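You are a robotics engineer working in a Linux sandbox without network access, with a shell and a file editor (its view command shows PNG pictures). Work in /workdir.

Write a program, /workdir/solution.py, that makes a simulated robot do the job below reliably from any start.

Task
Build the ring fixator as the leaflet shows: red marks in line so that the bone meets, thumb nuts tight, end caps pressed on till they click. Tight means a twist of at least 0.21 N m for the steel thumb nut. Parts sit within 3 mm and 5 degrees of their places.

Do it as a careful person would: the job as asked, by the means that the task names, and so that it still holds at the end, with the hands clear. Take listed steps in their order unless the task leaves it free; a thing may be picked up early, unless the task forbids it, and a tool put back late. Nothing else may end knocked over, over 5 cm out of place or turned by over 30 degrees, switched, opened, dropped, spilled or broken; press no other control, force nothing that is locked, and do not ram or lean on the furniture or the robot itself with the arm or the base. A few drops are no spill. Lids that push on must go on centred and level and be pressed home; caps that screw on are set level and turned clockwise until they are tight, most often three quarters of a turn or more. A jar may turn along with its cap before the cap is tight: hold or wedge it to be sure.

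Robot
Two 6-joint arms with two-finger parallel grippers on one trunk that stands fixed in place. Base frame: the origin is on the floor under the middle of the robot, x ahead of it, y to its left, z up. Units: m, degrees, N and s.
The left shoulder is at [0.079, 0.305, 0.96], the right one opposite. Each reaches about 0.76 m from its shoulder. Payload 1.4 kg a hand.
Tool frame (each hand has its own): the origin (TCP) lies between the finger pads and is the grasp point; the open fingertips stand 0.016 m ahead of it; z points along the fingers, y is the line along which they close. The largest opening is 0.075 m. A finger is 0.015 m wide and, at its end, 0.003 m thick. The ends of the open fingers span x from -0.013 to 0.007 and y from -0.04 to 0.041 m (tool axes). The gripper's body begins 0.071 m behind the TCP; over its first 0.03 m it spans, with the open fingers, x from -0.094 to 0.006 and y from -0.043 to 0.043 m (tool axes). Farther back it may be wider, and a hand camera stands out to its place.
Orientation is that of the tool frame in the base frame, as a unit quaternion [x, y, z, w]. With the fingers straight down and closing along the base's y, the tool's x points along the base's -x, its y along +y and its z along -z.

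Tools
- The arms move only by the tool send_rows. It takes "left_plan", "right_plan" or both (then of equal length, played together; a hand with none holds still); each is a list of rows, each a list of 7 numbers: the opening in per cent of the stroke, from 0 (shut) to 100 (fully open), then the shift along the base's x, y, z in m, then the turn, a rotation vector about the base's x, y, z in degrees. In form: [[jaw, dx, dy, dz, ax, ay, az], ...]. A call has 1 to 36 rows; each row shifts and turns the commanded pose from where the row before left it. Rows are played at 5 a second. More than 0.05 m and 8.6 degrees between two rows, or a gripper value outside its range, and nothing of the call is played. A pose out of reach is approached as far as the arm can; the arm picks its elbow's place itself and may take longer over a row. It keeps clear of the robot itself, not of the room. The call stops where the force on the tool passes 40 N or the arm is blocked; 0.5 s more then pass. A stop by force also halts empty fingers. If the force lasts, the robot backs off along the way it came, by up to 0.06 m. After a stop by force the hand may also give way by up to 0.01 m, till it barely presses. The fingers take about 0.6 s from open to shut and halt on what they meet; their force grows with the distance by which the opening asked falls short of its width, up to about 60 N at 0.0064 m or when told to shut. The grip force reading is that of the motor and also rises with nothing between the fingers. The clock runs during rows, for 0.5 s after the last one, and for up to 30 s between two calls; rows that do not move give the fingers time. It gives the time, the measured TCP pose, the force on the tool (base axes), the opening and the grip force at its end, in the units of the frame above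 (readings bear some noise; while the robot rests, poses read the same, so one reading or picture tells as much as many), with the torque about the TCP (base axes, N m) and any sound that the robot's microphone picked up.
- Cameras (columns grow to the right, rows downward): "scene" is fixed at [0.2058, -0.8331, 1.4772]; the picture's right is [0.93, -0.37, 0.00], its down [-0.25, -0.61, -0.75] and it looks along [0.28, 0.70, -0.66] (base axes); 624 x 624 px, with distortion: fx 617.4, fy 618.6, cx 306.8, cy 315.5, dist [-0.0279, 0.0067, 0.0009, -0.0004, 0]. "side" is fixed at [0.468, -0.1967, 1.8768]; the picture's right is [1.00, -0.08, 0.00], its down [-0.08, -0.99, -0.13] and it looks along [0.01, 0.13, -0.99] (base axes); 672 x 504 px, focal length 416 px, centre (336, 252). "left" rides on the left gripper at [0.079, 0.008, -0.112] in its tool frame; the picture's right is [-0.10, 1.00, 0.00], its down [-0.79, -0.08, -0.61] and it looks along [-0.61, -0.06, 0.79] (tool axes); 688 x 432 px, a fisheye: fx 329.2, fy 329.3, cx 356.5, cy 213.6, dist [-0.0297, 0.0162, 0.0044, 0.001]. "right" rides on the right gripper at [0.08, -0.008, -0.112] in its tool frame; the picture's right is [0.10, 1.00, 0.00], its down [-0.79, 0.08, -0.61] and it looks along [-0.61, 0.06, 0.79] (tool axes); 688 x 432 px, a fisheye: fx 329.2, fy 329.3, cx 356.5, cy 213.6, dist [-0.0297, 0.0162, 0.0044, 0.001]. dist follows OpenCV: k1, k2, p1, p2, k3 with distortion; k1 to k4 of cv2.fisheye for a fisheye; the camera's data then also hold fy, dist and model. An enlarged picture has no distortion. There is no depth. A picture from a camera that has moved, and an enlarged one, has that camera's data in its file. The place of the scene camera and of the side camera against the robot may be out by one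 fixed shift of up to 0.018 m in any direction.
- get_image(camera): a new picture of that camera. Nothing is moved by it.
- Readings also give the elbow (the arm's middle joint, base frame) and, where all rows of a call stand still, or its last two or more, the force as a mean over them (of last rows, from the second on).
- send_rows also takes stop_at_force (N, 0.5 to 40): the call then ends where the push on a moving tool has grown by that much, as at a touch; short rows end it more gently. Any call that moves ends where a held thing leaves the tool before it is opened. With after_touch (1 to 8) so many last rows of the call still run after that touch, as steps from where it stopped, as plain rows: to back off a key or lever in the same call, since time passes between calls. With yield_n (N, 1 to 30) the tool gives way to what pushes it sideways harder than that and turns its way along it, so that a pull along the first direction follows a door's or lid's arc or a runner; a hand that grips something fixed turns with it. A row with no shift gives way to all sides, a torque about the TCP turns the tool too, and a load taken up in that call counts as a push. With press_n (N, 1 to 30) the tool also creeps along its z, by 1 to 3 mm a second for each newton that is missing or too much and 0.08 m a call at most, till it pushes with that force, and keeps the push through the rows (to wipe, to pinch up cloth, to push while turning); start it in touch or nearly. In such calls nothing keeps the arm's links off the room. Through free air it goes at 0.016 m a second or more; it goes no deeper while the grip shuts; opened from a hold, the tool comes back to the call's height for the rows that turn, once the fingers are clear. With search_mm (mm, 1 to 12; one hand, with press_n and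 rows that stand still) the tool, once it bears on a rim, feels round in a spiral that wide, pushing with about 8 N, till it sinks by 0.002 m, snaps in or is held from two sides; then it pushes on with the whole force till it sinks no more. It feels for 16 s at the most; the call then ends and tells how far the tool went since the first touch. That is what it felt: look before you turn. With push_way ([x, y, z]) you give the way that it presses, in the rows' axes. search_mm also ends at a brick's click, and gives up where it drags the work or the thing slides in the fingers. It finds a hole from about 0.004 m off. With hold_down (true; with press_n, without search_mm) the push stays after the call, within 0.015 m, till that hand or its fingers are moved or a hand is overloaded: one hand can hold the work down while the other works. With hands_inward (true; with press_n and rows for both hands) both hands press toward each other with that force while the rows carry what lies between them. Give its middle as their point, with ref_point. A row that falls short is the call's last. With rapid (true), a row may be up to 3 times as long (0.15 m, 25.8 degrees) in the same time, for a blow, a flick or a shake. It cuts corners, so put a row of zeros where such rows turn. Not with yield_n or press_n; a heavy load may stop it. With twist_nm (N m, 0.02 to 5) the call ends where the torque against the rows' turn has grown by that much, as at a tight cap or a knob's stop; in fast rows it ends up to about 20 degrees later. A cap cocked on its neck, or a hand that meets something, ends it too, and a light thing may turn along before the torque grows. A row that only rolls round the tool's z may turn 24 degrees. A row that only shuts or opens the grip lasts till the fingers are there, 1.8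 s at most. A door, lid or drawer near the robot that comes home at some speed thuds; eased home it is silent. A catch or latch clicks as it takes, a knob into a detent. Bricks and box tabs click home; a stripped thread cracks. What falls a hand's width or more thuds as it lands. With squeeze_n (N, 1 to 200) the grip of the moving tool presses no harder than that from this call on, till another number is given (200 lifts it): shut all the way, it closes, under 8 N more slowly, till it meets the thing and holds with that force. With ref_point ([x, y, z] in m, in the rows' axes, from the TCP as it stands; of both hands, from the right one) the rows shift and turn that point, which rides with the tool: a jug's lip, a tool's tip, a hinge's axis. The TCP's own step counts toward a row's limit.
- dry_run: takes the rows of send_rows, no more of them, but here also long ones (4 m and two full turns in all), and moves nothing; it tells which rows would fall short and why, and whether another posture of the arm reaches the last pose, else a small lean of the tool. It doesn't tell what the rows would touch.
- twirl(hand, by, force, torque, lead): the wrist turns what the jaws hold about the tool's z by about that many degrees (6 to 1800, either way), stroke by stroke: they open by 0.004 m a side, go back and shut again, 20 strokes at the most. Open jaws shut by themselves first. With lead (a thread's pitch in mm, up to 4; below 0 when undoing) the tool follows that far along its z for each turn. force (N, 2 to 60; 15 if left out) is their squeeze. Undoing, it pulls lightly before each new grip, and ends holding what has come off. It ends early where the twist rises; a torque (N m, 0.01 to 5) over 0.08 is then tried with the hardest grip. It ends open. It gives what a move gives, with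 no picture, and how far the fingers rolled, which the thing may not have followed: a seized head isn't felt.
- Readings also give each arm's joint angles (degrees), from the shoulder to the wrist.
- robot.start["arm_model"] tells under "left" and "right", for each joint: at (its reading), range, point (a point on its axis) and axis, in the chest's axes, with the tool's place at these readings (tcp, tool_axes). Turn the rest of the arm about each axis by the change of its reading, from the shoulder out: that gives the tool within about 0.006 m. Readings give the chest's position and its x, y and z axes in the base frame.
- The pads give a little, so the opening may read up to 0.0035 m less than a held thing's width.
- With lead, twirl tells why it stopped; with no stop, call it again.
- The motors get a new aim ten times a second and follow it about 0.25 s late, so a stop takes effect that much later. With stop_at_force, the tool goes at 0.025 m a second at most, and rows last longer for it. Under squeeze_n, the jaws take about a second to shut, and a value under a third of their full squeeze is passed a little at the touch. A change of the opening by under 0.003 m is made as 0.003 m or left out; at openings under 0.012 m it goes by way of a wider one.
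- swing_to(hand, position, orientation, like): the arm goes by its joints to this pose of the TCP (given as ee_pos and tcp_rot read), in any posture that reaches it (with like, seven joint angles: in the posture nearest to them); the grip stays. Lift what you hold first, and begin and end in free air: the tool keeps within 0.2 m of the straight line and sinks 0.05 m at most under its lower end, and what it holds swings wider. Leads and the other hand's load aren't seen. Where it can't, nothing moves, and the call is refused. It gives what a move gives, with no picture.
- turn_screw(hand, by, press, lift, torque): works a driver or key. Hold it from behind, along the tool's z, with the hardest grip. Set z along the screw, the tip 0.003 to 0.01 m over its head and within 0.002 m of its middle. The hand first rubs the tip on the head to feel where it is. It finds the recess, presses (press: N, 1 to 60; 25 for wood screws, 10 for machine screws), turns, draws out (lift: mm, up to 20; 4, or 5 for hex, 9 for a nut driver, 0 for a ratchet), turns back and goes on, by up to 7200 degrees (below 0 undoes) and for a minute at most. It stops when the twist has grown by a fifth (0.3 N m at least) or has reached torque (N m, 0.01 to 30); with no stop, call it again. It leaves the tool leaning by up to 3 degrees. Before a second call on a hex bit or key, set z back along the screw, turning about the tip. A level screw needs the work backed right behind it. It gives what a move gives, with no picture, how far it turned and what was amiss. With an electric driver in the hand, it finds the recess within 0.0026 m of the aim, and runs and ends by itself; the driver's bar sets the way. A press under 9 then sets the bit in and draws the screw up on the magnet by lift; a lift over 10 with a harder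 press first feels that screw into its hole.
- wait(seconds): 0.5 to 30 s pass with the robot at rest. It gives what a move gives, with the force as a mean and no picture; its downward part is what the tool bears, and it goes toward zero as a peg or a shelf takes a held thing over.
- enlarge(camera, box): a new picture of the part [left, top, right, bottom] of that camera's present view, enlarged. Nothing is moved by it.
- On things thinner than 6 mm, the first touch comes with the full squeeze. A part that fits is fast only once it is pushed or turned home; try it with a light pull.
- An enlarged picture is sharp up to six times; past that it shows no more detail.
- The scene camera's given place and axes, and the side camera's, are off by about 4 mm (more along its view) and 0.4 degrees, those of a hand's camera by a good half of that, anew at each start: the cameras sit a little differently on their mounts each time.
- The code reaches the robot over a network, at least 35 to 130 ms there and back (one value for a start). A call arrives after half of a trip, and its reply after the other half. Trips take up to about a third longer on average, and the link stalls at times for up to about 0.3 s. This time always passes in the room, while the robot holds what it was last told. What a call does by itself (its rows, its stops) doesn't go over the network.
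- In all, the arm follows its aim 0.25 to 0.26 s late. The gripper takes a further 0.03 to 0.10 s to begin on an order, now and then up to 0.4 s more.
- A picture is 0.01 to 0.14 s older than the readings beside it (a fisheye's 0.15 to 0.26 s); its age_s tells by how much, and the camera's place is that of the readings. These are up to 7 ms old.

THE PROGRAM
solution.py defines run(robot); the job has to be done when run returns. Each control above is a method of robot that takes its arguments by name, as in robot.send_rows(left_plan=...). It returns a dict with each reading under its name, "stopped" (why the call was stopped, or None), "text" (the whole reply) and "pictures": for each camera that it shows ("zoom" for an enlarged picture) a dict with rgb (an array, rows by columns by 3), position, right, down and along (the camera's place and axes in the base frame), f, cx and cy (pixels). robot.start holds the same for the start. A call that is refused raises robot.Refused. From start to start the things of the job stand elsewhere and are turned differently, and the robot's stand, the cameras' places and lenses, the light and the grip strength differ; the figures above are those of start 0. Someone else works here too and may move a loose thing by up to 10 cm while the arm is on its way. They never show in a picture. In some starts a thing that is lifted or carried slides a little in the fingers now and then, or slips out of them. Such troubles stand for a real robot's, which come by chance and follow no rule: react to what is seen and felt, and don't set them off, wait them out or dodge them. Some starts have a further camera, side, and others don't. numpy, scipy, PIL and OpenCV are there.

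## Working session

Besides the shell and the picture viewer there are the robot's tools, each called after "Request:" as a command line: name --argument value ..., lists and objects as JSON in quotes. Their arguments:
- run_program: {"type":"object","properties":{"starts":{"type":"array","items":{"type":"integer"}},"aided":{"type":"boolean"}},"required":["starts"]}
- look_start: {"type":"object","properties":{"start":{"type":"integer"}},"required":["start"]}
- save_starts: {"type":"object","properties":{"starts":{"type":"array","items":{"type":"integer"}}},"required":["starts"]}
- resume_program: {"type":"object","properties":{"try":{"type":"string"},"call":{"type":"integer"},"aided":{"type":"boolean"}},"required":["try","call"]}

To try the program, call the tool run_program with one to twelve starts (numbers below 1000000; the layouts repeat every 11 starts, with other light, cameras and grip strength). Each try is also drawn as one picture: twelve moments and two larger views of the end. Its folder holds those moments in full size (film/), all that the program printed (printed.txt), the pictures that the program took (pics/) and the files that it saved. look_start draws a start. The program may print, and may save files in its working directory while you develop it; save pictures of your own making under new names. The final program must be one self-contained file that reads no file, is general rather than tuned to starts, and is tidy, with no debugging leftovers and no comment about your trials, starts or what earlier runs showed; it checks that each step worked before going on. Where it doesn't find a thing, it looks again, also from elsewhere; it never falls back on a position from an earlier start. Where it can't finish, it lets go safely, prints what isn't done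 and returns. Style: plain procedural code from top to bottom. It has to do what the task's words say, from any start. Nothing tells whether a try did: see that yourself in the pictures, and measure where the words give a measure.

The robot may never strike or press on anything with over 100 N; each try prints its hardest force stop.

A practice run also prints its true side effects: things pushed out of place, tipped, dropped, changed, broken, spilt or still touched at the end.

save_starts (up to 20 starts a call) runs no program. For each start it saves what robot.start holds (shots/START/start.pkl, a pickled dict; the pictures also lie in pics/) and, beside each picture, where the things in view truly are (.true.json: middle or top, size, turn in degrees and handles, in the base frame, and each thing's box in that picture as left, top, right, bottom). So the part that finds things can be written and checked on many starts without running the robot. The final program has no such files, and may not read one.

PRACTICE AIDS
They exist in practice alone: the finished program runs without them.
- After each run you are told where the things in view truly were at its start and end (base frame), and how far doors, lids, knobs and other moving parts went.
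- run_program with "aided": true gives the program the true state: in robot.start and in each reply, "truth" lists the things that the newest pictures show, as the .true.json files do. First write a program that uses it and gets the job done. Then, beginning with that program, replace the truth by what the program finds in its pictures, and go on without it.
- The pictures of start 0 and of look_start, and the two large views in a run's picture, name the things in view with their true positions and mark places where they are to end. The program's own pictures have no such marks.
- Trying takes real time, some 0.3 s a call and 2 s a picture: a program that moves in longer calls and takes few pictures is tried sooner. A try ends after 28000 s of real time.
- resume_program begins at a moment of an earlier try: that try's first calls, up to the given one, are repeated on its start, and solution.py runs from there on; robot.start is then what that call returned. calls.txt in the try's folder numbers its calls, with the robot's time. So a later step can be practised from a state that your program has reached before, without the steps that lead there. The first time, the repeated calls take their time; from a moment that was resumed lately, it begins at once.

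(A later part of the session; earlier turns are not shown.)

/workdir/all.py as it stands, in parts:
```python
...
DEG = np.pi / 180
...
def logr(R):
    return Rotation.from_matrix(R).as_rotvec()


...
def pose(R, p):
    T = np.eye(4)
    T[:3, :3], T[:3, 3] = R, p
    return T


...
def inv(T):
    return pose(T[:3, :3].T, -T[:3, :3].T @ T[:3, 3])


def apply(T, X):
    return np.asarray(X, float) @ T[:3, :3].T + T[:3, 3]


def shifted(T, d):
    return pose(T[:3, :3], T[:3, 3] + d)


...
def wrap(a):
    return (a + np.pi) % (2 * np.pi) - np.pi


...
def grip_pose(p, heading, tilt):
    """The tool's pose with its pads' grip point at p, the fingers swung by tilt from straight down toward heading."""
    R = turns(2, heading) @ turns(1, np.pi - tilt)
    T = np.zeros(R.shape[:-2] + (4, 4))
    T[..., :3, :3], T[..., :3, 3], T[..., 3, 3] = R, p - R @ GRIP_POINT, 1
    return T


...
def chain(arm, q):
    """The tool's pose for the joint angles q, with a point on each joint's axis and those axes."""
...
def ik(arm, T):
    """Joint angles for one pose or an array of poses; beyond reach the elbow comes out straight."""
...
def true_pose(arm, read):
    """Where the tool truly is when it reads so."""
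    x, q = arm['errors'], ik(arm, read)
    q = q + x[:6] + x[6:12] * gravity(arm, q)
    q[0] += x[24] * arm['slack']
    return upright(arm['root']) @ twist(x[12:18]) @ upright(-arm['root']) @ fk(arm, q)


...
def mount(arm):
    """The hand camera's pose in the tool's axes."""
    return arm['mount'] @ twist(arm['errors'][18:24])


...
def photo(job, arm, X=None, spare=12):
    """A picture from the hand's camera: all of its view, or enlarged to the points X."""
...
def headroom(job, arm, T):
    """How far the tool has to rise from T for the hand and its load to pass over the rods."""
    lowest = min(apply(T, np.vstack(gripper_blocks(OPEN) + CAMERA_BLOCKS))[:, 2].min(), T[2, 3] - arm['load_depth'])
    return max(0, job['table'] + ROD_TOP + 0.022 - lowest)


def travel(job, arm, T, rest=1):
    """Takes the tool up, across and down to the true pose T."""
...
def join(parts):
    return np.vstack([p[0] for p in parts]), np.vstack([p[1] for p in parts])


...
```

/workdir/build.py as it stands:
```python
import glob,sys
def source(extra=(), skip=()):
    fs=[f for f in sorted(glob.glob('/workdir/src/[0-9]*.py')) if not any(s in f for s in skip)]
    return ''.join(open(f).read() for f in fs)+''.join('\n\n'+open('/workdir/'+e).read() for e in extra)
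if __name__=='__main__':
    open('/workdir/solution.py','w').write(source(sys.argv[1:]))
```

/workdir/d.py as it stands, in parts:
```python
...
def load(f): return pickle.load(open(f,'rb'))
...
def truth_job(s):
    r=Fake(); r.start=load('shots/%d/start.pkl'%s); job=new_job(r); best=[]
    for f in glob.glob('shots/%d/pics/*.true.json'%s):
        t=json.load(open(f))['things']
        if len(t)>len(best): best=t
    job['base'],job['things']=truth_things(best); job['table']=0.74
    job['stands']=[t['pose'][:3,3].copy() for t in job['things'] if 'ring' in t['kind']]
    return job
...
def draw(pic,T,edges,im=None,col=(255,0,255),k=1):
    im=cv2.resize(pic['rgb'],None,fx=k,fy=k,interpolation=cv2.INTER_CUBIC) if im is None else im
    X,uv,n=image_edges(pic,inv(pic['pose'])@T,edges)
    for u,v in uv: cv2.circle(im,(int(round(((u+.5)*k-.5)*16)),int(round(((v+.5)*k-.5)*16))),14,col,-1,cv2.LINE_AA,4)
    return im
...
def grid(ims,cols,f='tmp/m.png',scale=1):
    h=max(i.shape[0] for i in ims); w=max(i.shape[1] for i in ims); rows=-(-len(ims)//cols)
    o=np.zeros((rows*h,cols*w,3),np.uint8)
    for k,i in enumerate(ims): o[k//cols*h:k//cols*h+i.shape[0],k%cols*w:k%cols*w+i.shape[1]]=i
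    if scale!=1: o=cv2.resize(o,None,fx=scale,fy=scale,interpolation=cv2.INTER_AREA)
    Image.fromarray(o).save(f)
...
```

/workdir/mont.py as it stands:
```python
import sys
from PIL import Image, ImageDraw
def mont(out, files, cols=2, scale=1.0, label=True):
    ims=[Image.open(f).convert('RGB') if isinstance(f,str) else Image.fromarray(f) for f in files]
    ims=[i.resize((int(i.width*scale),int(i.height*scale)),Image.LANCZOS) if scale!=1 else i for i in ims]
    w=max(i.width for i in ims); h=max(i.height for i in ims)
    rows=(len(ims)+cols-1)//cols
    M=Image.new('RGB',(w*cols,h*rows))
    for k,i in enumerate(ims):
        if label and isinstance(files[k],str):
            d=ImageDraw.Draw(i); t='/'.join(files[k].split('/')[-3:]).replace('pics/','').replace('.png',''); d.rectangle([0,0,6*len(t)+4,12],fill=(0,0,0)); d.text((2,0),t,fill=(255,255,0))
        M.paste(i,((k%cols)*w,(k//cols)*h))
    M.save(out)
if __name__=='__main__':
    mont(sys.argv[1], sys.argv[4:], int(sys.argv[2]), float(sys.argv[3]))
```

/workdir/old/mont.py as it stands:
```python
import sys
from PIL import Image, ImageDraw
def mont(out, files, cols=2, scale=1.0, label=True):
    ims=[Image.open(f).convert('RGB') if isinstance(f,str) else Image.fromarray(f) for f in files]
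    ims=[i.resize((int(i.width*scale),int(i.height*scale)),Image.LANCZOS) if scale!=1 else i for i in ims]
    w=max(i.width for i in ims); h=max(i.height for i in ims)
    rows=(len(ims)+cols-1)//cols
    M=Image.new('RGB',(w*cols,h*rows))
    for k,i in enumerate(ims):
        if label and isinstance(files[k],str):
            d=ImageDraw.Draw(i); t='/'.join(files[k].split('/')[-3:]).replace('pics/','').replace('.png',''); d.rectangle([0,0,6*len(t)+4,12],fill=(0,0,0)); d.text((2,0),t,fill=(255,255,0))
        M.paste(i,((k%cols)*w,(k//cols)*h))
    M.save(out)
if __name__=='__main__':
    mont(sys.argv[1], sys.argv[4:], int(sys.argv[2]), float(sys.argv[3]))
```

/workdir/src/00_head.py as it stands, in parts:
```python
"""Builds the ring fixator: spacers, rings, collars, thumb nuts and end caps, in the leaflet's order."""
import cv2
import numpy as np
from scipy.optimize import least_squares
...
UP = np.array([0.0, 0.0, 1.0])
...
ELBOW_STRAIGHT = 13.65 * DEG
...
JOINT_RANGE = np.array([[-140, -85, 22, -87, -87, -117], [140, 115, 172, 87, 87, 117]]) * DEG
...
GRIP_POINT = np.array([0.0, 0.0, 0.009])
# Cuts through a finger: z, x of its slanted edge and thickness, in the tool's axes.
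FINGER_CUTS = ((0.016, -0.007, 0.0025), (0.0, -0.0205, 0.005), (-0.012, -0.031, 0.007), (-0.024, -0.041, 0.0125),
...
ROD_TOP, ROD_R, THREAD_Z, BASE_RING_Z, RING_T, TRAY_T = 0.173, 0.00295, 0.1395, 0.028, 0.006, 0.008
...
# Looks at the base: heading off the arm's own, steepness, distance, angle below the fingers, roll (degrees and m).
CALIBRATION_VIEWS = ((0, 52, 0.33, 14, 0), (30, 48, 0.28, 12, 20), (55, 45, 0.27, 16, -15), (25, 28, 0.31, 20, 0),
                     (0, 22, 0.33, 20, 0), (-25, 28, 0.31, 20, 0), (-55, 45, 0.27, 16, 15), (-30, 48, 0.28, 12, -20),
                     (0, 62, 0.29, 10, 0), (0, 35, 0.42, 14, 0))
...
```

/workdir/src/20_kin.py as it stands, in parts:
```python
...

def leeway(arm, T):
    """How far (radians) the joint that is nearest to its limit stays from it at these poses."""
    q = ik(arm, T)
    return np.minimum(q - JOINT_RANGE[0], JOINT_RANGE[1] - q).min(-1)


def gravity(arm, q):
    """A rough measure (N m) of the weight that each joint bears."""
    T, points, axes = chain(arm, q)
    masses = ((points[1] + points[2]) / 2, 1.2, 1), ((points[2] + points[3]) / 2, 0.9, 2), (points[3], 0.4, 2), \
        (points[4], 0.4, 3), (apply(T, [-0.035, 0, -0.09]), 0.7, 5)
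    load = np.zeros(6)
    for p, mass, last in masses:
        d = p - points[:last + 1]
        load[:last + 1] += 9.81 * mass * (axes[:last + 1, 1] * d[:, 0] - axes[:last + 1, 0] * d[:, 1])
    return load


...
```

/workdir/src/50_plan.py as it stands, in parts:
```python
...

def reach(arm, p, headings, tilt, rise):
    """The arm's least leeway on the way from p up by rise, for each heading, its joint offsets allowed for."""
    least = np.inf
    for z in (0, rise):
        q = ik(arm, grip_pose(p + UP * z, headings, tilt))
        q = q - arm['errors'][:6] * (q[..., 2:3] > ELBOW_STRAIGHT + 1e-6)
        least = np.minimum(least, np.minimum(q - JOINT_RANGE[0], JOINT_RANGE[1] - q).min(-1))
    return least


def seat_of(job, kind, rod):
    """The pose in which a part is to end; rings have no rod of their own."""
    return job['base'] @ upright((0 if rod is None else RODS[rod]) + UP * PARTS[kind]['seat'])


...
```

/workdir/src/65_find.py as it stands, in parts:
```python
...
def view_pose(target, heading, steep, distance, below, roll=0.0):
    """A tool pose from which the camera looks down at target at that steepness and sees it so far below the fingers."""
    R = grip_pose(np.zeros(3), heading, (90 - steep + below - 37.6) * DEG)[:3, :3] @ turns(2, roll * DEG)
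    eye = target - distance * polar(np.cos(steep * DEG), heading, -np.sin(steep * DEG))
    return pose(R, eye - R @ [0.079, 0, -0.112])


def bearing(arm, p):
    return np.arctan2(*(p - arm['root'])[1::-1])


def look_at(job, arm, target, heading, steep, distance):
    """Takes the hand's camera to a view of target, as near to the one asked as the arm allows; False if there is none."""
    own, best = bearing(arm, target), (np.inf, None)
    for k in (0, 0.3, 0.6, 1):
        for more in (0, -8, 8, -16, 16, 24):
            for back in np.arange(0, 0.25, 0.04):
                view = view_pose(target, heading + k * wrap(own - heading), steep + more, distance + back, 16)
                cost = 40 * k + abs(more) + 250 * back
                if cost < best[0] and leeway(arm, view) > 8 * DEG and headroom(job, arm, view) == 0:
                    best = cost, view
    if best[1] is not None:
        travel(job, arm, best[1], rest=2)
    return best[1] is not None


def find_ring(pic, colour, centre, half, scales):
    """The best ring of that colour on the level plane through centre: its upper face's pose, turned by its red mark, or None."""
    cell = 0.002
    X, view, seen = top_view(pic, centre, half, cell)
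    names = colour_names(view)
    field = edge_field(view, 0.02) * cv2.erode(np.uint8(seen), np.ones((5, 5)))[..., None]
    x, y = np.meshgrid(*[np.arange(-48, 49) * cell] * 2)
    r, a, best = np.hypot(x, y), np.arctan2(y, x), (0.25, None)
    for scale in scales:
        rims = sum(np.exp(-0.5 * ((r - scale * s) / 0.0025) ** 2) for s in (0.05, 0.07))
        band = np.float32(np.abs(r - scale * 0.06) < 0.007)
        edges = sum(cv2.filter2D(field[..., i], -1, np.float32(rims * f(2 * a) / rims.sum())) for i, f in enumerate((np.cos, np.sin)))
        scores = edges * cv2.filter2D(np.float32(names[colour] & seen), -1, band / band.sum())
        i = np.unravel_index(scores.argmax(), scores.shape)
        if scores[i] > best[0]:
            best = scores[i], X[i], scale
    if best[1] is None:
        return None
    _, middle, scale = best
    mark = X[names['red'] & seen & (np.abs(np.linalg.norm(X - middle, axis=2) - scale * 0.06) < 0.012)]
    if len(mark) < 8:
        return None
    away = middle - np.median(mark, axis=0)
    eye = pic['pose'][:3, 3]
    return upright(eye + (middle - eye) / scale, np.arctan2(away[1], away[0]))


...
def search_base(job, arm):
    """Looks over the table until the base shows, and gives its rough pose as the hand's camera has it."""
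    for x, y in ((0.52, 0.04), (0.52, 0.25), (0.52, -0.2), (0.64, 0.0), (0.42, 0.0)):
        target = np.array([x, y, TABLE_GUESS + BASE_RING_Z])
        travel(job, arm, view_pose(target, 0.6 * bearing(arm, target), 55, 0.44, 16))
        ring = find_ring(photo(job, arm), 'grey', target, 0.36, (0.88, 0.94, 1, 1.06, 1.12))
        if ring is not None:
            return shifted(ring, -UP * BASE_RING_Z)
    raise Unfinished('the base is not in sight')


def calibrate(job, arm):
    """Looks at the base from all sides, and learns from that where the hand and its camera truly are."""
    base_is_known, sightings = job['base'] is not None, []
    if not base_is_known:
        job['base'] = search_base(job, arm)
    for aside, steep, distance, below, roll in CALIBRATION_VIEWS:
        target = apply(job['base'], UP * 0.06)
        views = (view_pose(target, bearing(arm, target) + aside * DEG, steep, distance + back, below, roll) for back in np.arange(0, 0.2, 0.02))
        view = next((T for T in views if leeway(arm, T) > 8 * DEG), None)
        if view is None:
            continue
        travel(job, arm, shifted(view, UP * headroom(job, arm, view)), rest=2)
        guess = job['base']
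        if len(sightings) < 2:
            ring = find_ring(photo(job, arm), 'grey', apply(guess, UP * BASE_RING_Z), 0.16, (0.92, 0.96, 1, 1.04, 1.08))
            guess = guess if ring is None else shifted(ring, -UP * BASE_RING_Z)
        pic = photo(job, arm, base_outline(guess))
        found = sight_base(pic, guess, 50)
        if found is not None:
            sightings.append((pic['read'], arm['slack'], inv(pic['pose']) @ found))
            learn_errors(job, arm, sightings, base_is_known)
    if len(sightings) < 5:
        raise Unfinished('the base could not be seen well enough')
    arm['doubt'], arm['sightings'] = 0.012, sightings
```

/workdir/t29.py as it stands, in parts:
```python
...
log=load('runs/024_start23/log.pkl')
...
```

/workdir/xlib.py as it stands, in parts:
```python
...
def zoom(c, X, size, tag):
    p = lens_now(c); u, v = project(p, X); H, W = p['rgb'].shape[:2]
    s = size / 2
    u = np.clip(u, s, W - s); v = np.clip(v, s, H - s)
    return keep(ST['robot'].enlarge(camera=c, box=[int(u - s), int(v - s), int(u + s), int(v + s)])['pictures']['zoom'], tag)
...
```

View /workdir/tmp/m.png

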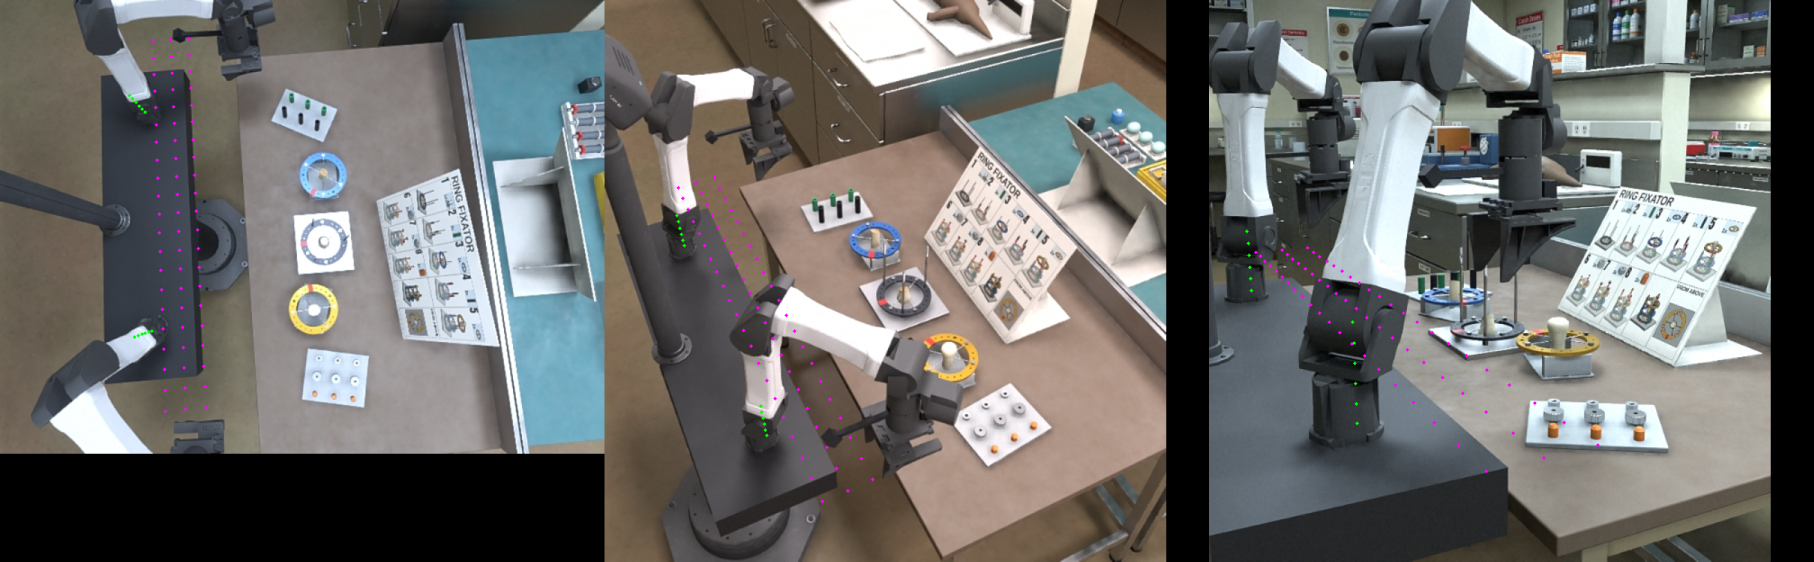

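```bash
cd /workdir && cat > t31.py <<'E'
from d import *
for f in ['runs/024_start26/ck_cal.pkl','runs/024_start25/ck_cal.pkl']:
    n,job=load(f)
    for arm in job['arms'].values():
        print(f,arm['hand'],'give',(arm['errors'][6:12]/DEG).round(2),'slack',round(arm['errors'][24]/DEG,2))
        for read,sl,C in arm['sightings']:
            T=true_pose(dict(arm,slack=sl),read); S=job['base']@inv(C)@inv(mount(arm))
            print((ik(arm,read)/DEG).round(), round(sl,1), 'miss',((S[:3,3]-T[:3,3])*1000).round(1), (logr(S[:3,:3]@T[:3,:3].T)/DEG).round(2),'dq',((ik(arm,S)-ik(arm,T))/DEG).round(2))
E
python3 t31.py
```

```text
runs/024_start26/ck_cal.pkl left give [0.   0.06 0.07 0.27 0.61 0.25] slack 0.21
[-32.  33.  65.  66.  -0.   0.] -1.0 miss [-0.8 -0.2  0.4] [ 0.15 -0.17  0.05] dq [-0.16 -0.22  0.26 -0.1  -0.27 -0.13]
[-39.  51.  35.  86. -20. -77.] 1.0 miss [ 0.8  2.6 -0.2] [ 0.02  0.05 -0.08] dq [ 0.3  -0.57  1.1  -0.62  0.09  0.39]
[-46.  17. 100.  30. -25. -31.] 1.0 miss [-1.  -0.8  0.4] [-0.03 -0.04 -0.2 ] dq [-0.15 -0.13  0.1  -0.03  0.02  0.04]
[-32.  -1. 125.  10.   1.  -0.] -1.0 miss [ 0.4  0.  -0.3] [-0.1   0.09  0.03] dq [ 0.09  0.11 -0.06 -0.03  0.13 -0.06]
[-17.  16. 101.  30.  28.  30.] -1.0 miss [-0.1 -0.4  0.5] [-0.02  0.07  0.12] dq [-0.07 -0.03 -0.09  0.1  -0.08 -0.19]
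[-24.  51.  35.  86.  22.  76.] 1.0 miss [ 3.8  0.9 -1.5] [0.11 0.   0.09] dq [ 0.24  1.75 -2.94  1.29 -0.07  0.17]
[-31.  -1. 107.  46.   1.   0.] 1.0 miss [-0.5 -0.5 -0.4] [-0.01 -0.   -0.15] dq [-0.1  -0.03  0.12 -0.09  0.03  0.04]
runs/024_start26/ck_cal.pkl right give [-0.    0.01  0.06  0.19  0.3   0.24] slack -0.11
[ 24.  54.  29.  83. -20. -75.] -1.0 miss [-4.1  1.5  0.3] [0.   0.38 0.23] dq [ 0.28 -0.12  0.    0.44 -0.15  0.08]
[ 18.  12. 104.  23. -26. -30.] 1.0 miss [ 0.1 -0.4  0.1] [-0.02 -0.13  0.09] dq [-0.06 -0.07  0.09 -0.07 -0.04 -0.17]
[ 33.  -6. 128.   4.   0.   2.] -1.0 miss [ 0.9 -1.8 -0.5] [-0.12 -0.09 -0.12] dq [-0.27 -0.01  0.14 -0.14 -0.02 -0.21]
[ 48.  11. 103.  25.  27.  32.] 1.0 miss [ 0.5 -0.4 -0.3] [-0.1   0.08  0.03] dq [-0.1   0.1  -0.11  0.08 -0.08 -0.13]
[41. 50. 35. 81. 21. 78.] -1.0 miss [-0.4  2.   0.1] [ 0.18  0.01 -0.15] dq [ 0.17  0.03  0.   -0.01 -0.08  0.36]
[ 34.  -5. 110.  41.   1.   3.] -1.0 miss [0.4 0.3 0.3] [ 0.09 -0.04 -0.15] dq [ 0.01  0.03 -0.08 -0.03  0.03  0.16]
runs/024_start25/ck_cal.pkl left give [-0.    0.04  0.09  0.28  0.47  0.26] slack 0.08
[-34.  45.  41.  78.  -0.  -0.] 0.9 miss [ 0.4  0.2 -0.1] [ 0.06 -0.06  0.04] dq [ 0.02  0.05 -0.07  0.01 -0.09 -0.  ]
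[-41.  49.  39.  79. -21. -75.] 1.0 miss [-0.2 -0.2  0.1] [ 0.06 -0.03 -0.02] dq [-0.06  0.05 -0.1   0.08 -0.07 -0.03]
[-47.  12. 104.  24. -26. -27.] 1.0 miss [ 0.2  0.3 -0.1] [-0.02  0.04 -0.08] dq [ 0.08 -0.03  0.07 -0.08  0.13  0.11]
[-33.  -6. 129.   4.   0.   4.] -1.0 miss [ 0.2  0.  -0.2] [-0.05  0.06 -0.13] dq [ 0.1   0.06 -0.03 -0.01  0.23  0.1 ]
[-18.  11. 106.  23.  27.  34.] -1.0 miss [0.  0.1 0.4] [-0.   -0.    0.03] dq [ 0.02 -0.03 -0.04  0.06 -0.01 -0.01]
[-24.  47.  43.  76.  22.  80.] 1.0 miss [-0.2  0.1 -0.1] [ 0.04 -0.03  0.01] dq [-0.02 -0.12  0.25 -0.15 -0.05 -0.03]
[-33.  -5. 110.  41.   1.   4.] 1.0 miss [-0.4 -0.5  0. ] [-0.02 -0.01  0.07] dq [-0.13 -0.03  0.02 -0.01 -0.09 -0.18]
runs/024_start25/ck_cal.pkl right give [0.   0.03 0.08 0.19 0.45 0.26] slack 0.12
[32. 40. 50. 74. -0. -0.] -1.0 miss [0.  0.6 0. ] [-0.   -0.01  0.05] dq [ 0.07  0.1  -0.17  0.06  0.01  0.02]
[ 24.  56.  25.  84.  -9. -18.] 1.0 miss [-0.  -0.1 -0. ] [-0.03  0.01 -0.03] dq [-0.    0.02 -0.05  0.04  0.03  0.02]
[ 25.  50.  38.  81. -19. -76.] -1.0 miss [ 0.1 -0.4 -0. ] [-0.02 -0.03 -0.09] dq [-0.04 -0.08  0.16 -0.11  0.04  0.05]
[ 18.  13. 103.  26. -25. -31.] 1.0 miss [-0.1  0.3 -0.1] [ 0.01  0.02 -0.04] dq [ 0.05 -0.01  0.03 -0.04  0.04  0.09]
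[ 33.  -5. 128.   6.   1.  -0.] -1.0 miss [ 0.1 -0.1 -0.1] [0.04 0.01 0.09] dq [-0.08  0.01  0.01 -0.04 -0.16 -0.08]
[ 48.  13. 104.  25.  28.  31.] -1.0 miss [-0.3 -0.1  0.2] [-0.02 -0.02  0.14] dq [ 0.   -0.1   0.1  -0.06 -0.06 -0.14]
[41. 50. 37. 81. 22. 76.] 1.0 miss [-0.2 -0.1  0. ] [0.01 0.01 0.01] dq [-0.   -0.08  0.14 -0.06 -0.02 -0.01]
[42. 56. 28. 82. 12. 18.] 0.1 miss [ 0.2 -0.4  0. ] [-0.02  0.   -0.08] dq [-0.05 -0.02  0.03  0.01  0.02  0.03]
[ 33.  -3. 109.  42.   2.   0.] 1.0 miss [ 0.1  0.4 -0.1] [-0.01 -0.07 -0.  ] dq [ 0.08  0.02  0.01 -0.09  0.08  0.05]
```

```bash
cd /workdir && cat > t32.py <<'E'
from d import *
for s in (26,25):
    n,job=load('runs/024_start%d/ck_cal.pkl'%s); log=load('runs/024_start%d/log.pkl'%s); print(job['arms']['left']['root'])
    for n,name,kw,r in log[:22]:
        if name=='send_rows' and 'left_plan' in kw:
            arm=job['arms']['left']; T=pose(Rotation.from_quat(r['left_tcp_rot']).as_matrix(), r['left_ee_pos'])
            print(n,r['chest position'],r['chest axes'][0],r['left_joint angles'],(ik(arm,T)/DEG).round(1),r['left_force'],r.get('left_elbow'), chain(arm,ik(arm,T))[1][2].round(4))
E
python3 t32.py | cut -c1-230; python3 - <<'E'
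import json,glob
for f in sorted(glob.glob('/workdir/runs/024_start26/pics/*zoom.json'))[:7]:
    j=json.load(open(f)); print(f[-14:],{k:v for k,v in j.items() if k in('f','fy','cx','cy','age_s','position')})
E
```

```text
[0.06   0.3001 0.9599]
2 [-0.0001, 0.0001, 0.9599] [1.0, 0.0, 0.0] [33.6, 24.8, 0.0, 59.0, 82.3, 93.5, 15.6] [-33.6  24.8  58.9  82.5  -3.6 -15.8] [-0.2, 1.2, -0.1] [0.169, 0.228, 1.2] [0.169  0.2277 1.1996]
4 [-0.0001, 0.0001, 0.9599] [1.0, 0.0, 0.0] [32.2, 33.0, 0.0, 65.9, 65.5, 90.2, -0.1] [-32.2  33.   65.7  65.8  -0.2   0. ] [-0.3, -0.4, -0.2] [0.199, 0.213, 1.181] [0.199  0.2125 1.1812]
7 [-0.0001, 0.0001, 0.9599] [1.0, 0.0, 0.0] [39.0, 51.4, 0.0, 35.1, 86.0, 109.6, 76.5] [-39.   51.5  34.7  86.4 -19.6 -76.4] [-0.4, 0.2, -1.2] [0.2361, 0.158, 1.1252] [0.2365 0.1573 1.1241]
10 [-0.0001, 0.0001, 0.9599] [1.0, 0.0, 0.0] [45.8, 16.9, 0.0, 100.0, 30.1, 115.2, 30.7] [-45.8  16.8 100.   30.2 -25.1 -30.6] [0.1, 0.1, -0.5] [0.127, 0.2308, 1.213] [0.1273 0.231  1.2127]
12 [-0.0001, 0.0001, 0.9599] [1.0, 0.0, 0.0] [32.0, -1.3, 0.0, 125.6, 9.6, 89.1, 0.3] [-32.   -1.4 125.5   9.6   0.9  -0.3] [0.8, -1.0, -0.2] [0.0719, 0.2929, 1.2241] [0.0719 0.2927 1.2238]
14 [-0.0001, 0.0001, 0.9599] [1.0, 0.0, 0.0] [17.3, 15.3, 0.0, 101.3, 29.6, 62.5, -30.0] [-17.3  15.4 101.1  29.8  27.5  30. ] [-1.5, 0.6, -0.2] [0.1458, 0.273, 1.2151] [0.1463 0.2733 1.2144]
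16 [-0.0001, 0.0001, 0.9599] [1.0, 0.0, 0.0] [23.4, 50.6, 0.0, 36.4, 85.5, 67.9, -75.9] [-23.4  50.6  36.3  85.6  22.1  75.9] [0.6, -0.4, 0.7] [0.266, 0.2112, 1.1281] [0.2658 0.211  1.1276]
18 [-0.0001, 0.0001, 0.9599] [1.0, 0.0, 0.0] [31.4, -0.7, 0.0, 107.6, 46.1, 88.6, -0.1] [-31.5  -0.7 107.4  46.4   1.5   0. ] [0.4, 0.4, 0.4] [0.0741, 0.2909, 1.224] [0.0745 0.2912 1.2239]
20 [-0.0001, 0.0001, 0.9599] [1.0, 0.0, 0.0] [15.8, 12.2, 0.0, 95.8, 70.7, 89.0, 0.5] [-15.8  12.2  95.7  70.8   1.   -0.5] [-1.3, 0.1, -0.1] [0.1331, 0.2789, 1.218] [0.1331 0.2794 1.218 ]
22 [-0.0001, 0.0001, 0.9599] [1.0, 0.0, 0.0] [10.6, 34.8, 0.0, 58.4, 77.6, 89.0, 0.7] [-10.7  34.8  58.2  77.8   0.9  -0.7] [-1.2, -0.1, -0.5] [0.2281, 0.268, 1.1769] [0.2281 0.2684 1.1766]
[0.06   0.3001 0.96  ]
2 [-0.0001, 0.0001, 0.96] [1.0, 0.0, 0.0] [33.6, 24.8, 0.0, 59.0, 82.5, 93.6, 15.8] [-33.7  24.6  59.1  82.5  -3.6 -15.7] [0.1, -0.1, -0.9] [0.1689, 0.228, 1.1999] [0.1684 0.2279 1.2   ]
4 [-0.0001, 0.0001, 0.96] [1.0, 0.0, 0.0] [33.8, 45.3, 0.0, 41.0, 78.2, 90.3, 0.3] [-33.8  45.2  41.1  78.2  -0.3  -0.3] [1.8, -0.6, 1.4] [0.2329, 0.184, 1.1461] [0.2326 0.1844 1.1459]
7 [-0.0001, 0.0001, 0.96] [1.0, 0.0, 0.0] [41.5, 48.6, 0.0, 39.2, 78.8, 111.1, 75.4] [-41.5  48.6  39.   79.  -21.1 -75.5] [-0.9, -0.1, -0.6] [0.223, 0.1562, 1.1349] [0.2236 0.1556 1.1347]
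10 [-0.0001, 0.0001, 0.96] [1.0, 0.0, 0.0] [47.5, 12.3, 0.0, 104.4, 24.2, 116.3, 27.4] [-47.5  12.2 104.3  24.3 -26.4 -27.4] [0.3, -0.2, -0.1] [0.1109, 0.2438, 1.2181] [0.1115 0.2438 1.218 ]
12 [-0.0001, 0.0001, 0.96] [1.0, 0.0, 0.0] [32.9, -5.9, 0.0, 129.3, 3.9, 89.9, -3.7] [-32.9  -6.1 129.4   3.8   0.1   3.7] [1.3, 0.2, -0.5] [0.054, 0.304, 1.2229] [0.0537 0.3042 1.2225]
14 [-0.0001, 0.0001, 0.96] [1.0, 0.0, 0.0] [17.6, 11.4, 0.0, 105.5, 23.3, 63.0, -34.2] [-17.6  11.3 105.5  23.4  27.   34.2] [-0.2, -0.8, -0.6] [0.1292, 0.278, 1.219] [0.1289 0.2782 1.2188]
16 [-0.0001, 0.0001, 0.96] [1.0, 0.0, 0.0] [24.5, 46.9, 0.0, 42.9, 76.3, 68.4, -79.5] [-24.5  46.8  42.9  76.3  21.6  79.5] [-0.2, 0.0, -0.5] [0.253, 0.2119, 1.1401] [0.2536 0.2118 1.1407]
18 [-0.0001, 0.0001, 0.96] [1.0, 0.0, 0.0] [32.6, -4.5, 0.0, 109.9, 41.1, 89.4, -3.9] [-32.7  -4.5 109.8  41.2   0.6   3.9] [-0.8, 0.0, 1.0] [0.06, 0.3, 1.2229] [0.0596 0.3003 1.2232]
20 [-0.0001, 0.0001, 0.96] [1.0, 0.0, 0.0] [16.1, 12.0, 0.0, 94.9, 65.5, 89.5, -3.8] [-16.1  11.9  94.9  65.6   0.6   3.7] [-1.0, 0.6, -0.1] [0.1318, 0.2788, 1.2179] [0.1319 0.2794 1.2183]
22 [-0.0001, 0.0001, 0.96] [1.0, 0.0, 0.0] [10.4, 34.9, 0.0, 57.1, 72.0, 89.6, -3.9] [-10.5  34.9  57.   72.2   0.3   3.8] [-1.1, 0.3, 0.4] [0.2279, 0.2691, 1.1759] [0.2285 0.2689 1.1765]
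/007_zoom.json {'position': [0.3438, 0.1301, 1.0467], 'f': 832.4, 'cx': 332.3, 'cy': 545.8, 'age_s': 0.234}
/011_zoom.json {'position': [0.3525, -0.0578, 1.0317], 'f': 703.5, 'cx': 425.7, 'cy': 597.3, 'age_s': 0.222}
/013_zoom.json {'position': [0.2697, 0.0433, 0.9725], 'f': 810.5, 'cx': 338.8, 'cy': 658.7, 'age_s': 0.226}
/016_zoom.json {'position': [0.2812, 0.1683, 0.9581], 'f': 882.5, 'cx': 345.6, 'cy': 708.4, 'age_s': 0.222}
/018_zoom.json {'position': [0.3908, 0.2336, 0.9738], 'f': 827.0, 'cx': 338.7, 'cy': 669.9, 'age_s': 0.235}
/021_zoom.json {'position': [0.5233, 0.1992, 1.0292], 'f': 664.4, 'cx': 193.4, 'cy': 586.7, 'age_s': 0.215}
/023_zoom.json {'position': [0.248, 0.1919, 1.0404], 'f': 1068.6, 'cx': 330.2, 'cy': 578.3, 'age_s': 0.234}
```

```bash
cd /workdir && cat > t33.py <<'E'
from d import *
n,job=load('runs/024_start26/ck_cal.pkl'); fs=sorted(glob.glob('runs/024_start26/pics/*zoom.json')); ims=[]
arm=job['arms']['left']
for f,(read,sl,C) in zip(fs,arm['sightings']):
    pic=json.load(open(f)); pic['rgb']=np.array(Image.open(f[:-4]+'png').convert('RGB')); pic['pose']=np.eye(4); pic['covered']=np.zeros(pic['rgb'].shape[:2],np.uint8)
    ims.append(draw(pic,C,base_edges))
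grid([ims[i] for i in (1,5,3)],3,scale=0.9)
E
python3 t33.py
```

```text
(no output)
```

View /workdir/tmp/m.png

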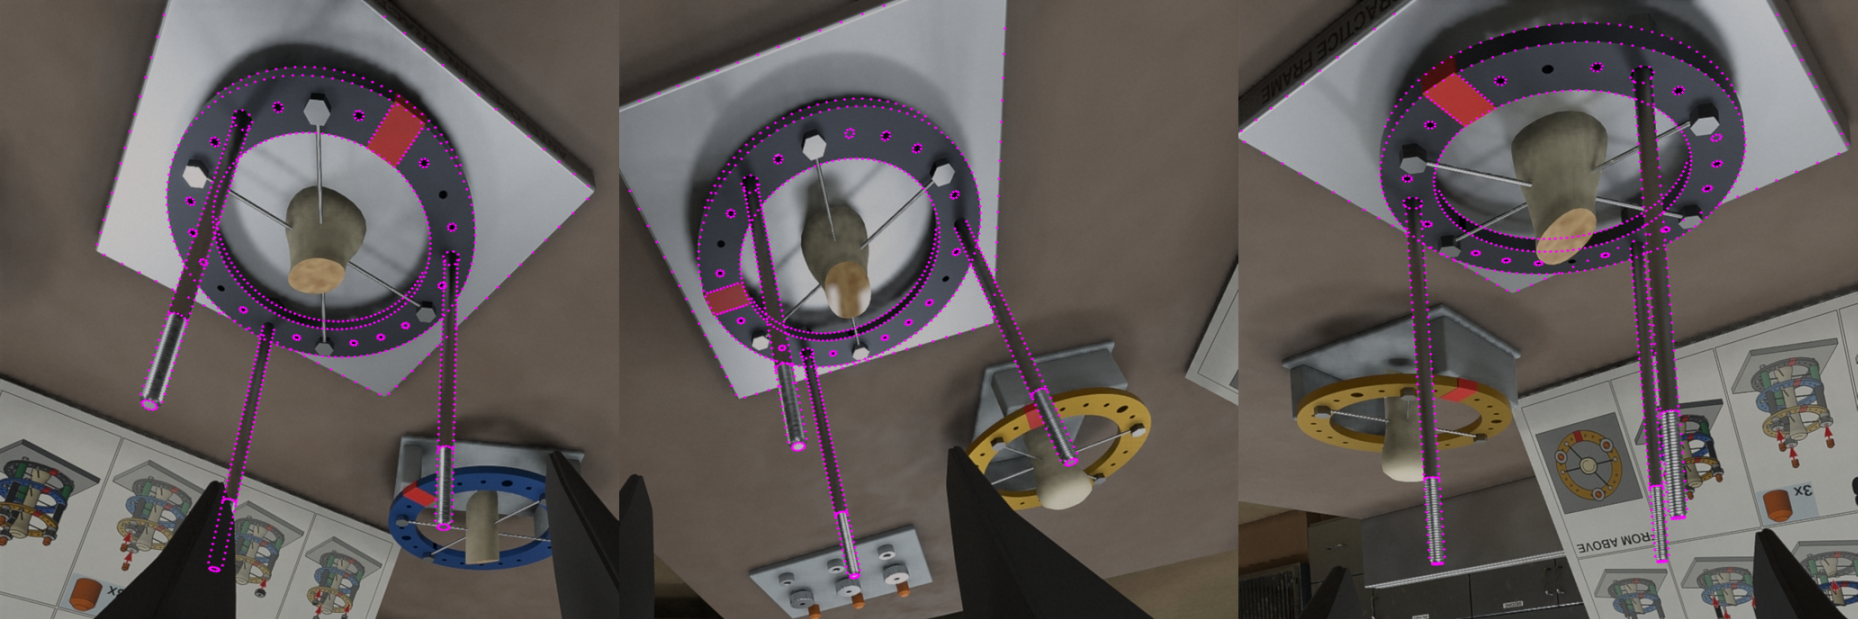

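```bash
cd /workdir && python3 - <<'E'
s=open('src/20_kin.py').read()
a=s.index('def leeway'); b=s.index('def gravity')
s=s[:a]+'''def leeway(arm, T):
    """How far (radians) the arm stays from its joints' limits and from the robot's body at these true poses."""
    q = ik(arm, T)
    q = q - arm['errors'][:6] * (q[..., 2:3] > ELBOW_STRAIGHT + 1e-6)
    X = HAND_BALLS[:, :3] @ np.swapaxes(T[..., :3, :3], -1, -2) + T[..., None, :3, 3] - arm['root']
    room = np.minimum(np.hypot(X[..., 0], X[..., 1]) - COLUMN_R, np.maximum(X[..., 0] - BEAM_FRONT, X[..., 2] - BEAM_TOP)) - HAND_BALLS[:, 3]
    return np.minimum(np.minimum(q - JOINT_RANGE[0], JOINT_RANGE[1] - q).min(-1), 5 * room.min(-1))


'''+s[b:]
open('src/20_kin.py','w').write(s)
s=open('src/00_head.py').read()
s=s.replace('''# Cuts through''','''# The arm's column and the beam under it, from the shoulder; balls (middle and radius) round the camera, gripper and wrist.
COLUMN_R, BEAM_FRONT, BEAM_TOP = 0.085, 0.12, -0.085
HAND_BALLS = np.array([[0.088, 0, -0.123, 0.03], [-0.07, 0.04, -0.07, 0.03], [-0.07, -0.04, -0.07, 0.03], [-0.044, 0, -0.17, 0.04]])
# Cuts through''')
s=s.replace('''((0, 52, 0.33, 14, 0), (30, 48, 0.28, 12, 20), (55, 45, 0.27, 16, -15), (25, 28, 0.31, 20, 0),
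                     (0, 22, 0.33, 20, 0), (-25, 28, 0.31, 20, 0), (-55, 45, 0.27, 16, 15), (-30, 48, 0.28, 12, -20),''','''((0, 52, 0.33, 14, 0), (30, 48, 0.28, 12, 25), (55, 45, 0.27, 16, -15), (25, 28, 0.31, 20, -20),
                     (0, 22, 0.33, 20, 0), (-25, 28, 0.31, 20, 20), (-55, 45, 0.27, 16, 15), (-30, 48, 0.28, 12, -25),''')
open('src/00_head.py','w').write(s)
s=open('src/50_plan.py').read()
a=s.index('def reach('); b=s.index('def seat_of')
s=s[:a]+'''def reach(arm, p, headings, tilt, rise):
    """The arm's least leeway on the way from p up by rise, for each heading."""
    return np.minimum(leeway(arm, grip_pose(p, headings, tilt)), leeway(arm, grip_pose(p + UP * rise, headings, tilt)))


'''+s[b:]
open('src/50_plan.py','w').write(s)
s=open('src/65_find.py').read()
a=s.index('def look_at('); b=s.index('def find_ring')
s=s[:a]+'''def find_view(job, arm, target, heading, steep, distance, below=16, roll=0):
    """A pose for looking at target, as near to the one asked as the arm allows, or None."""
    aside = wrap(heading - bearing(arm, target))
    changes = itertools.product((0, 0.2, 0.4, 0.7, 1), (0, -6, 6, -12, 12, -18, 18, -24, 24), np.arange(0, 0.25, 0.025))
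    for k, more, back in sorted(changes, key=lambda c: 0.5 * c[0] * abs(aside) / DEG + abs(c[1]) + 250 * c[2]):
        view = view_pose(target, heading - k * aside, np.clip(steep + more, 16, 80), distance + back, below, roll)
        if leeway(arm, view) > 7 * DEG and headroom(job, arm, view) == 0:
            return view
    return None


def look_at(job, arm, *view):
    T = find_view(job, arm, *view)
    if T is not None:
        travel(job, arm, T, rest=2)
    return T is not None


'''+s[b:]
s=s.replace('''        views = (view_pose(target, bearing(arm, target) + aside * DEG, steep, distance + back, below, roll) for back in np.arange(0, 0.2, 0.02))
        view = next((T for T in views if leeway(arm, T) > 8 * DEG), None)
        if view is None:
            continue
        travel(job, arm, shifted(view, UP * headroom(job, arm, view)), rest=2)
''','''        if not look_at(job, arm, target, bearing(arm, target) + aside * DEG, steep, distance, below, roll):
            continue
''')
s=s.replace('''        travel(job, arm, view_pose(target, 0.6 * bearing(arm, target), 55, 0.44, 16))
        ring = find_ring(photo(job, arm), 'grey', target, 0.36, (0.88, 0.94, 1, 1.06, 1.12))
        if ring is not None:
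            return shifted(ring, -UP * BASE_RING_Z)
''','''        if look_at(job, arm, target, 0.6 * bearing(arm, target), 55, 0.44):
            ring = find_ring(photo(job, arm), 'grey', target, 0.36, (0.88, 0.94, 1, 1.06, 1.12))
            if ring is not None:
                return shifted(ring, -UP * BASE_RING_Z)
''')
open('src/65_find.py','w').write(s)
s=open('src/00_head.py').read()
s=s.replace("import cv2\n","import itertools\n\nimport cv2\n")
open('src/00_head.py','w').write(s)
E
cat > t29.py <<'E'
from d import *
for s in (1,2,4,6):
    job=truth_job(s)
    for arm in job['arms'].values():
        t0=time.time(); o=[]
        for aside, steep, distance, below, roll in CALIBRATION_VIEWS:
            target = apply(job['base'], UP * 0.06)
            T=find_view(job,arm,target, bearing(arm, target) + aside * DEG, steep, distance, below, roll)
            o.append('-' if T is None else ' '.join('%d'%v for v in ik(arm,T)/DEG)+' d%d'%(100*np.linalg.norm(apply(T,[.079,0,-.112])-target)))
        print(s,arm['hand'],' | '.join(o),round(time.time()-t0,2))
log=load('runs/024_start23/log.pkl'); job=truth_job(1); arm=job['arms']['left']
for r in (log[-3][3],log[-1][3]):
    print(leeway(arm,pose(Rotation.from_quat(r['left_tcp_rot']).as_matrix(), r['left_ee_pos']))/DEG)
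E
python3 t29.py
```

```text
1 left -15 0 106 59 0 0 d33 | -35 7 100 61 -12 -23 d33 | -27 5 100 66 -16 -81 d32 | -26 -23 129 46 -18 -52 d33 | -15 -13 119 47 0 0 d32 | -3 -23 129 46 18 52 d33 | -2 5 100 66 16 81 d32 | 5 7 100 61 12 23 d33 | -15 19 84 75 0 0 d31 | - 0.13
1 right 53 50 36 72 0 0 d32 | 40 45 45 69 -11 -3 d35 | 46 47 39 74 -14 -52 d34 | 47 29 74 47 -15 -46 d33 | 53 30 73 43 0 0 d32 | 58 29 74 47 15 46 d33 | 60 47 39 74 14 52 d34 | 65 45 45 69 11 3 d35 | 53 45 46 69 0 0 d34 | 53 9 94 43 0 0 d42 0.17
2 left -34 52 32 74 0 0 d32 | -46 46 43 70 -11 -3 d35 | -41 48 36 76 -14 -52 d34 | -39 30 73 47 -15 -46 d33 | -34 31 72 44 0 0 d33 | -28 30 73 47 15 46 d33 | -27 48 36 76 14 52 d34 | -21 46 43 70 11 3 d35 | -34 47 43 71 0 0 d34 | -34 10 93 43 0 0 d42 0.14
2 right 25 32 66 60 0 0 d32 | 14 46 43 75 -7 -2 d33 | 14 37 56 72 -19 -67 d34 | 19 17 91 42 -16 -47 d33 | 25 18 90 38 0 0 d32 | 31 17 91 42 16 47 d33 | 36 37 56 72 19 67 d34 | 36 46 43 75 7 2 d33 | 25 43 45 78 0 0 d34 | 25 0 106 42 0 0 d42 0.14
4 left -32 42 46 76 0 0 d33 | -44 46 43 76 -9 -10 d33 | -38 44 44 79 -13 -63 d32 | -38 14 94 41 -16 -47 d33 | -32 15 94 37 0 0 d32 | -26 14 94 41 16 47 d33 | -26 44 44 79 13 63 d32 | -20 46 43 76 9 10 d33 | -32 38 53 74 0 0 d33 | -32 -3 109 42 0 0 d42 0.11
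4 right 32 42 46 76 0 0 d33 | 20 46 43 76 -9 -10 d33 | 26 45 44 79 -13 -63 d32 | 26 14 94 41 -16 -47 d33 | 32 15 94 37 0 0 d32 | 38 14 94 41 16 47 d33 | 38 45 44 79 13 63 d32 | 44 46 43 76 9 10 d33 | 32 39 53 74 0 0 d34 | 32 -3 109 42 0 0 d42 0.11
6 left -6 8 96 60 0 0 d33 | -24 15 91 62 -12 -21 d33 | -17 14 90 67 -15 -80 d32 | -16 -14 123 42 -17 -50 d33 | -6 -13 124 37 0 0 d32 | 3 -14 123 42 17 50 d33 | 4 14 90 67 15 80 d32 | 11 15 91 62 12 21 d33 | -6 29 70 79 0 0 d31 | -6 0 88 77 0 0 d42 0.09
6 right 52 47 38 67 0 0 d38 | 37 45 43 66 -15 -5 d40 | 49 49 40 61 -9 -31 d34 | 47 51 36 62 -15 -45 d33 | 52 54 32 60 0 0 d32 | 57 51 36 62 15 45 d33 | 55 49 40 61 9 31 d34 | 67 45 43 66 15 5 d40 | 52 49 40 65 0 0 d36 | 52 26 73 48 0 0 d42 0.19
16.728851195460233
-8.289539445699715
```

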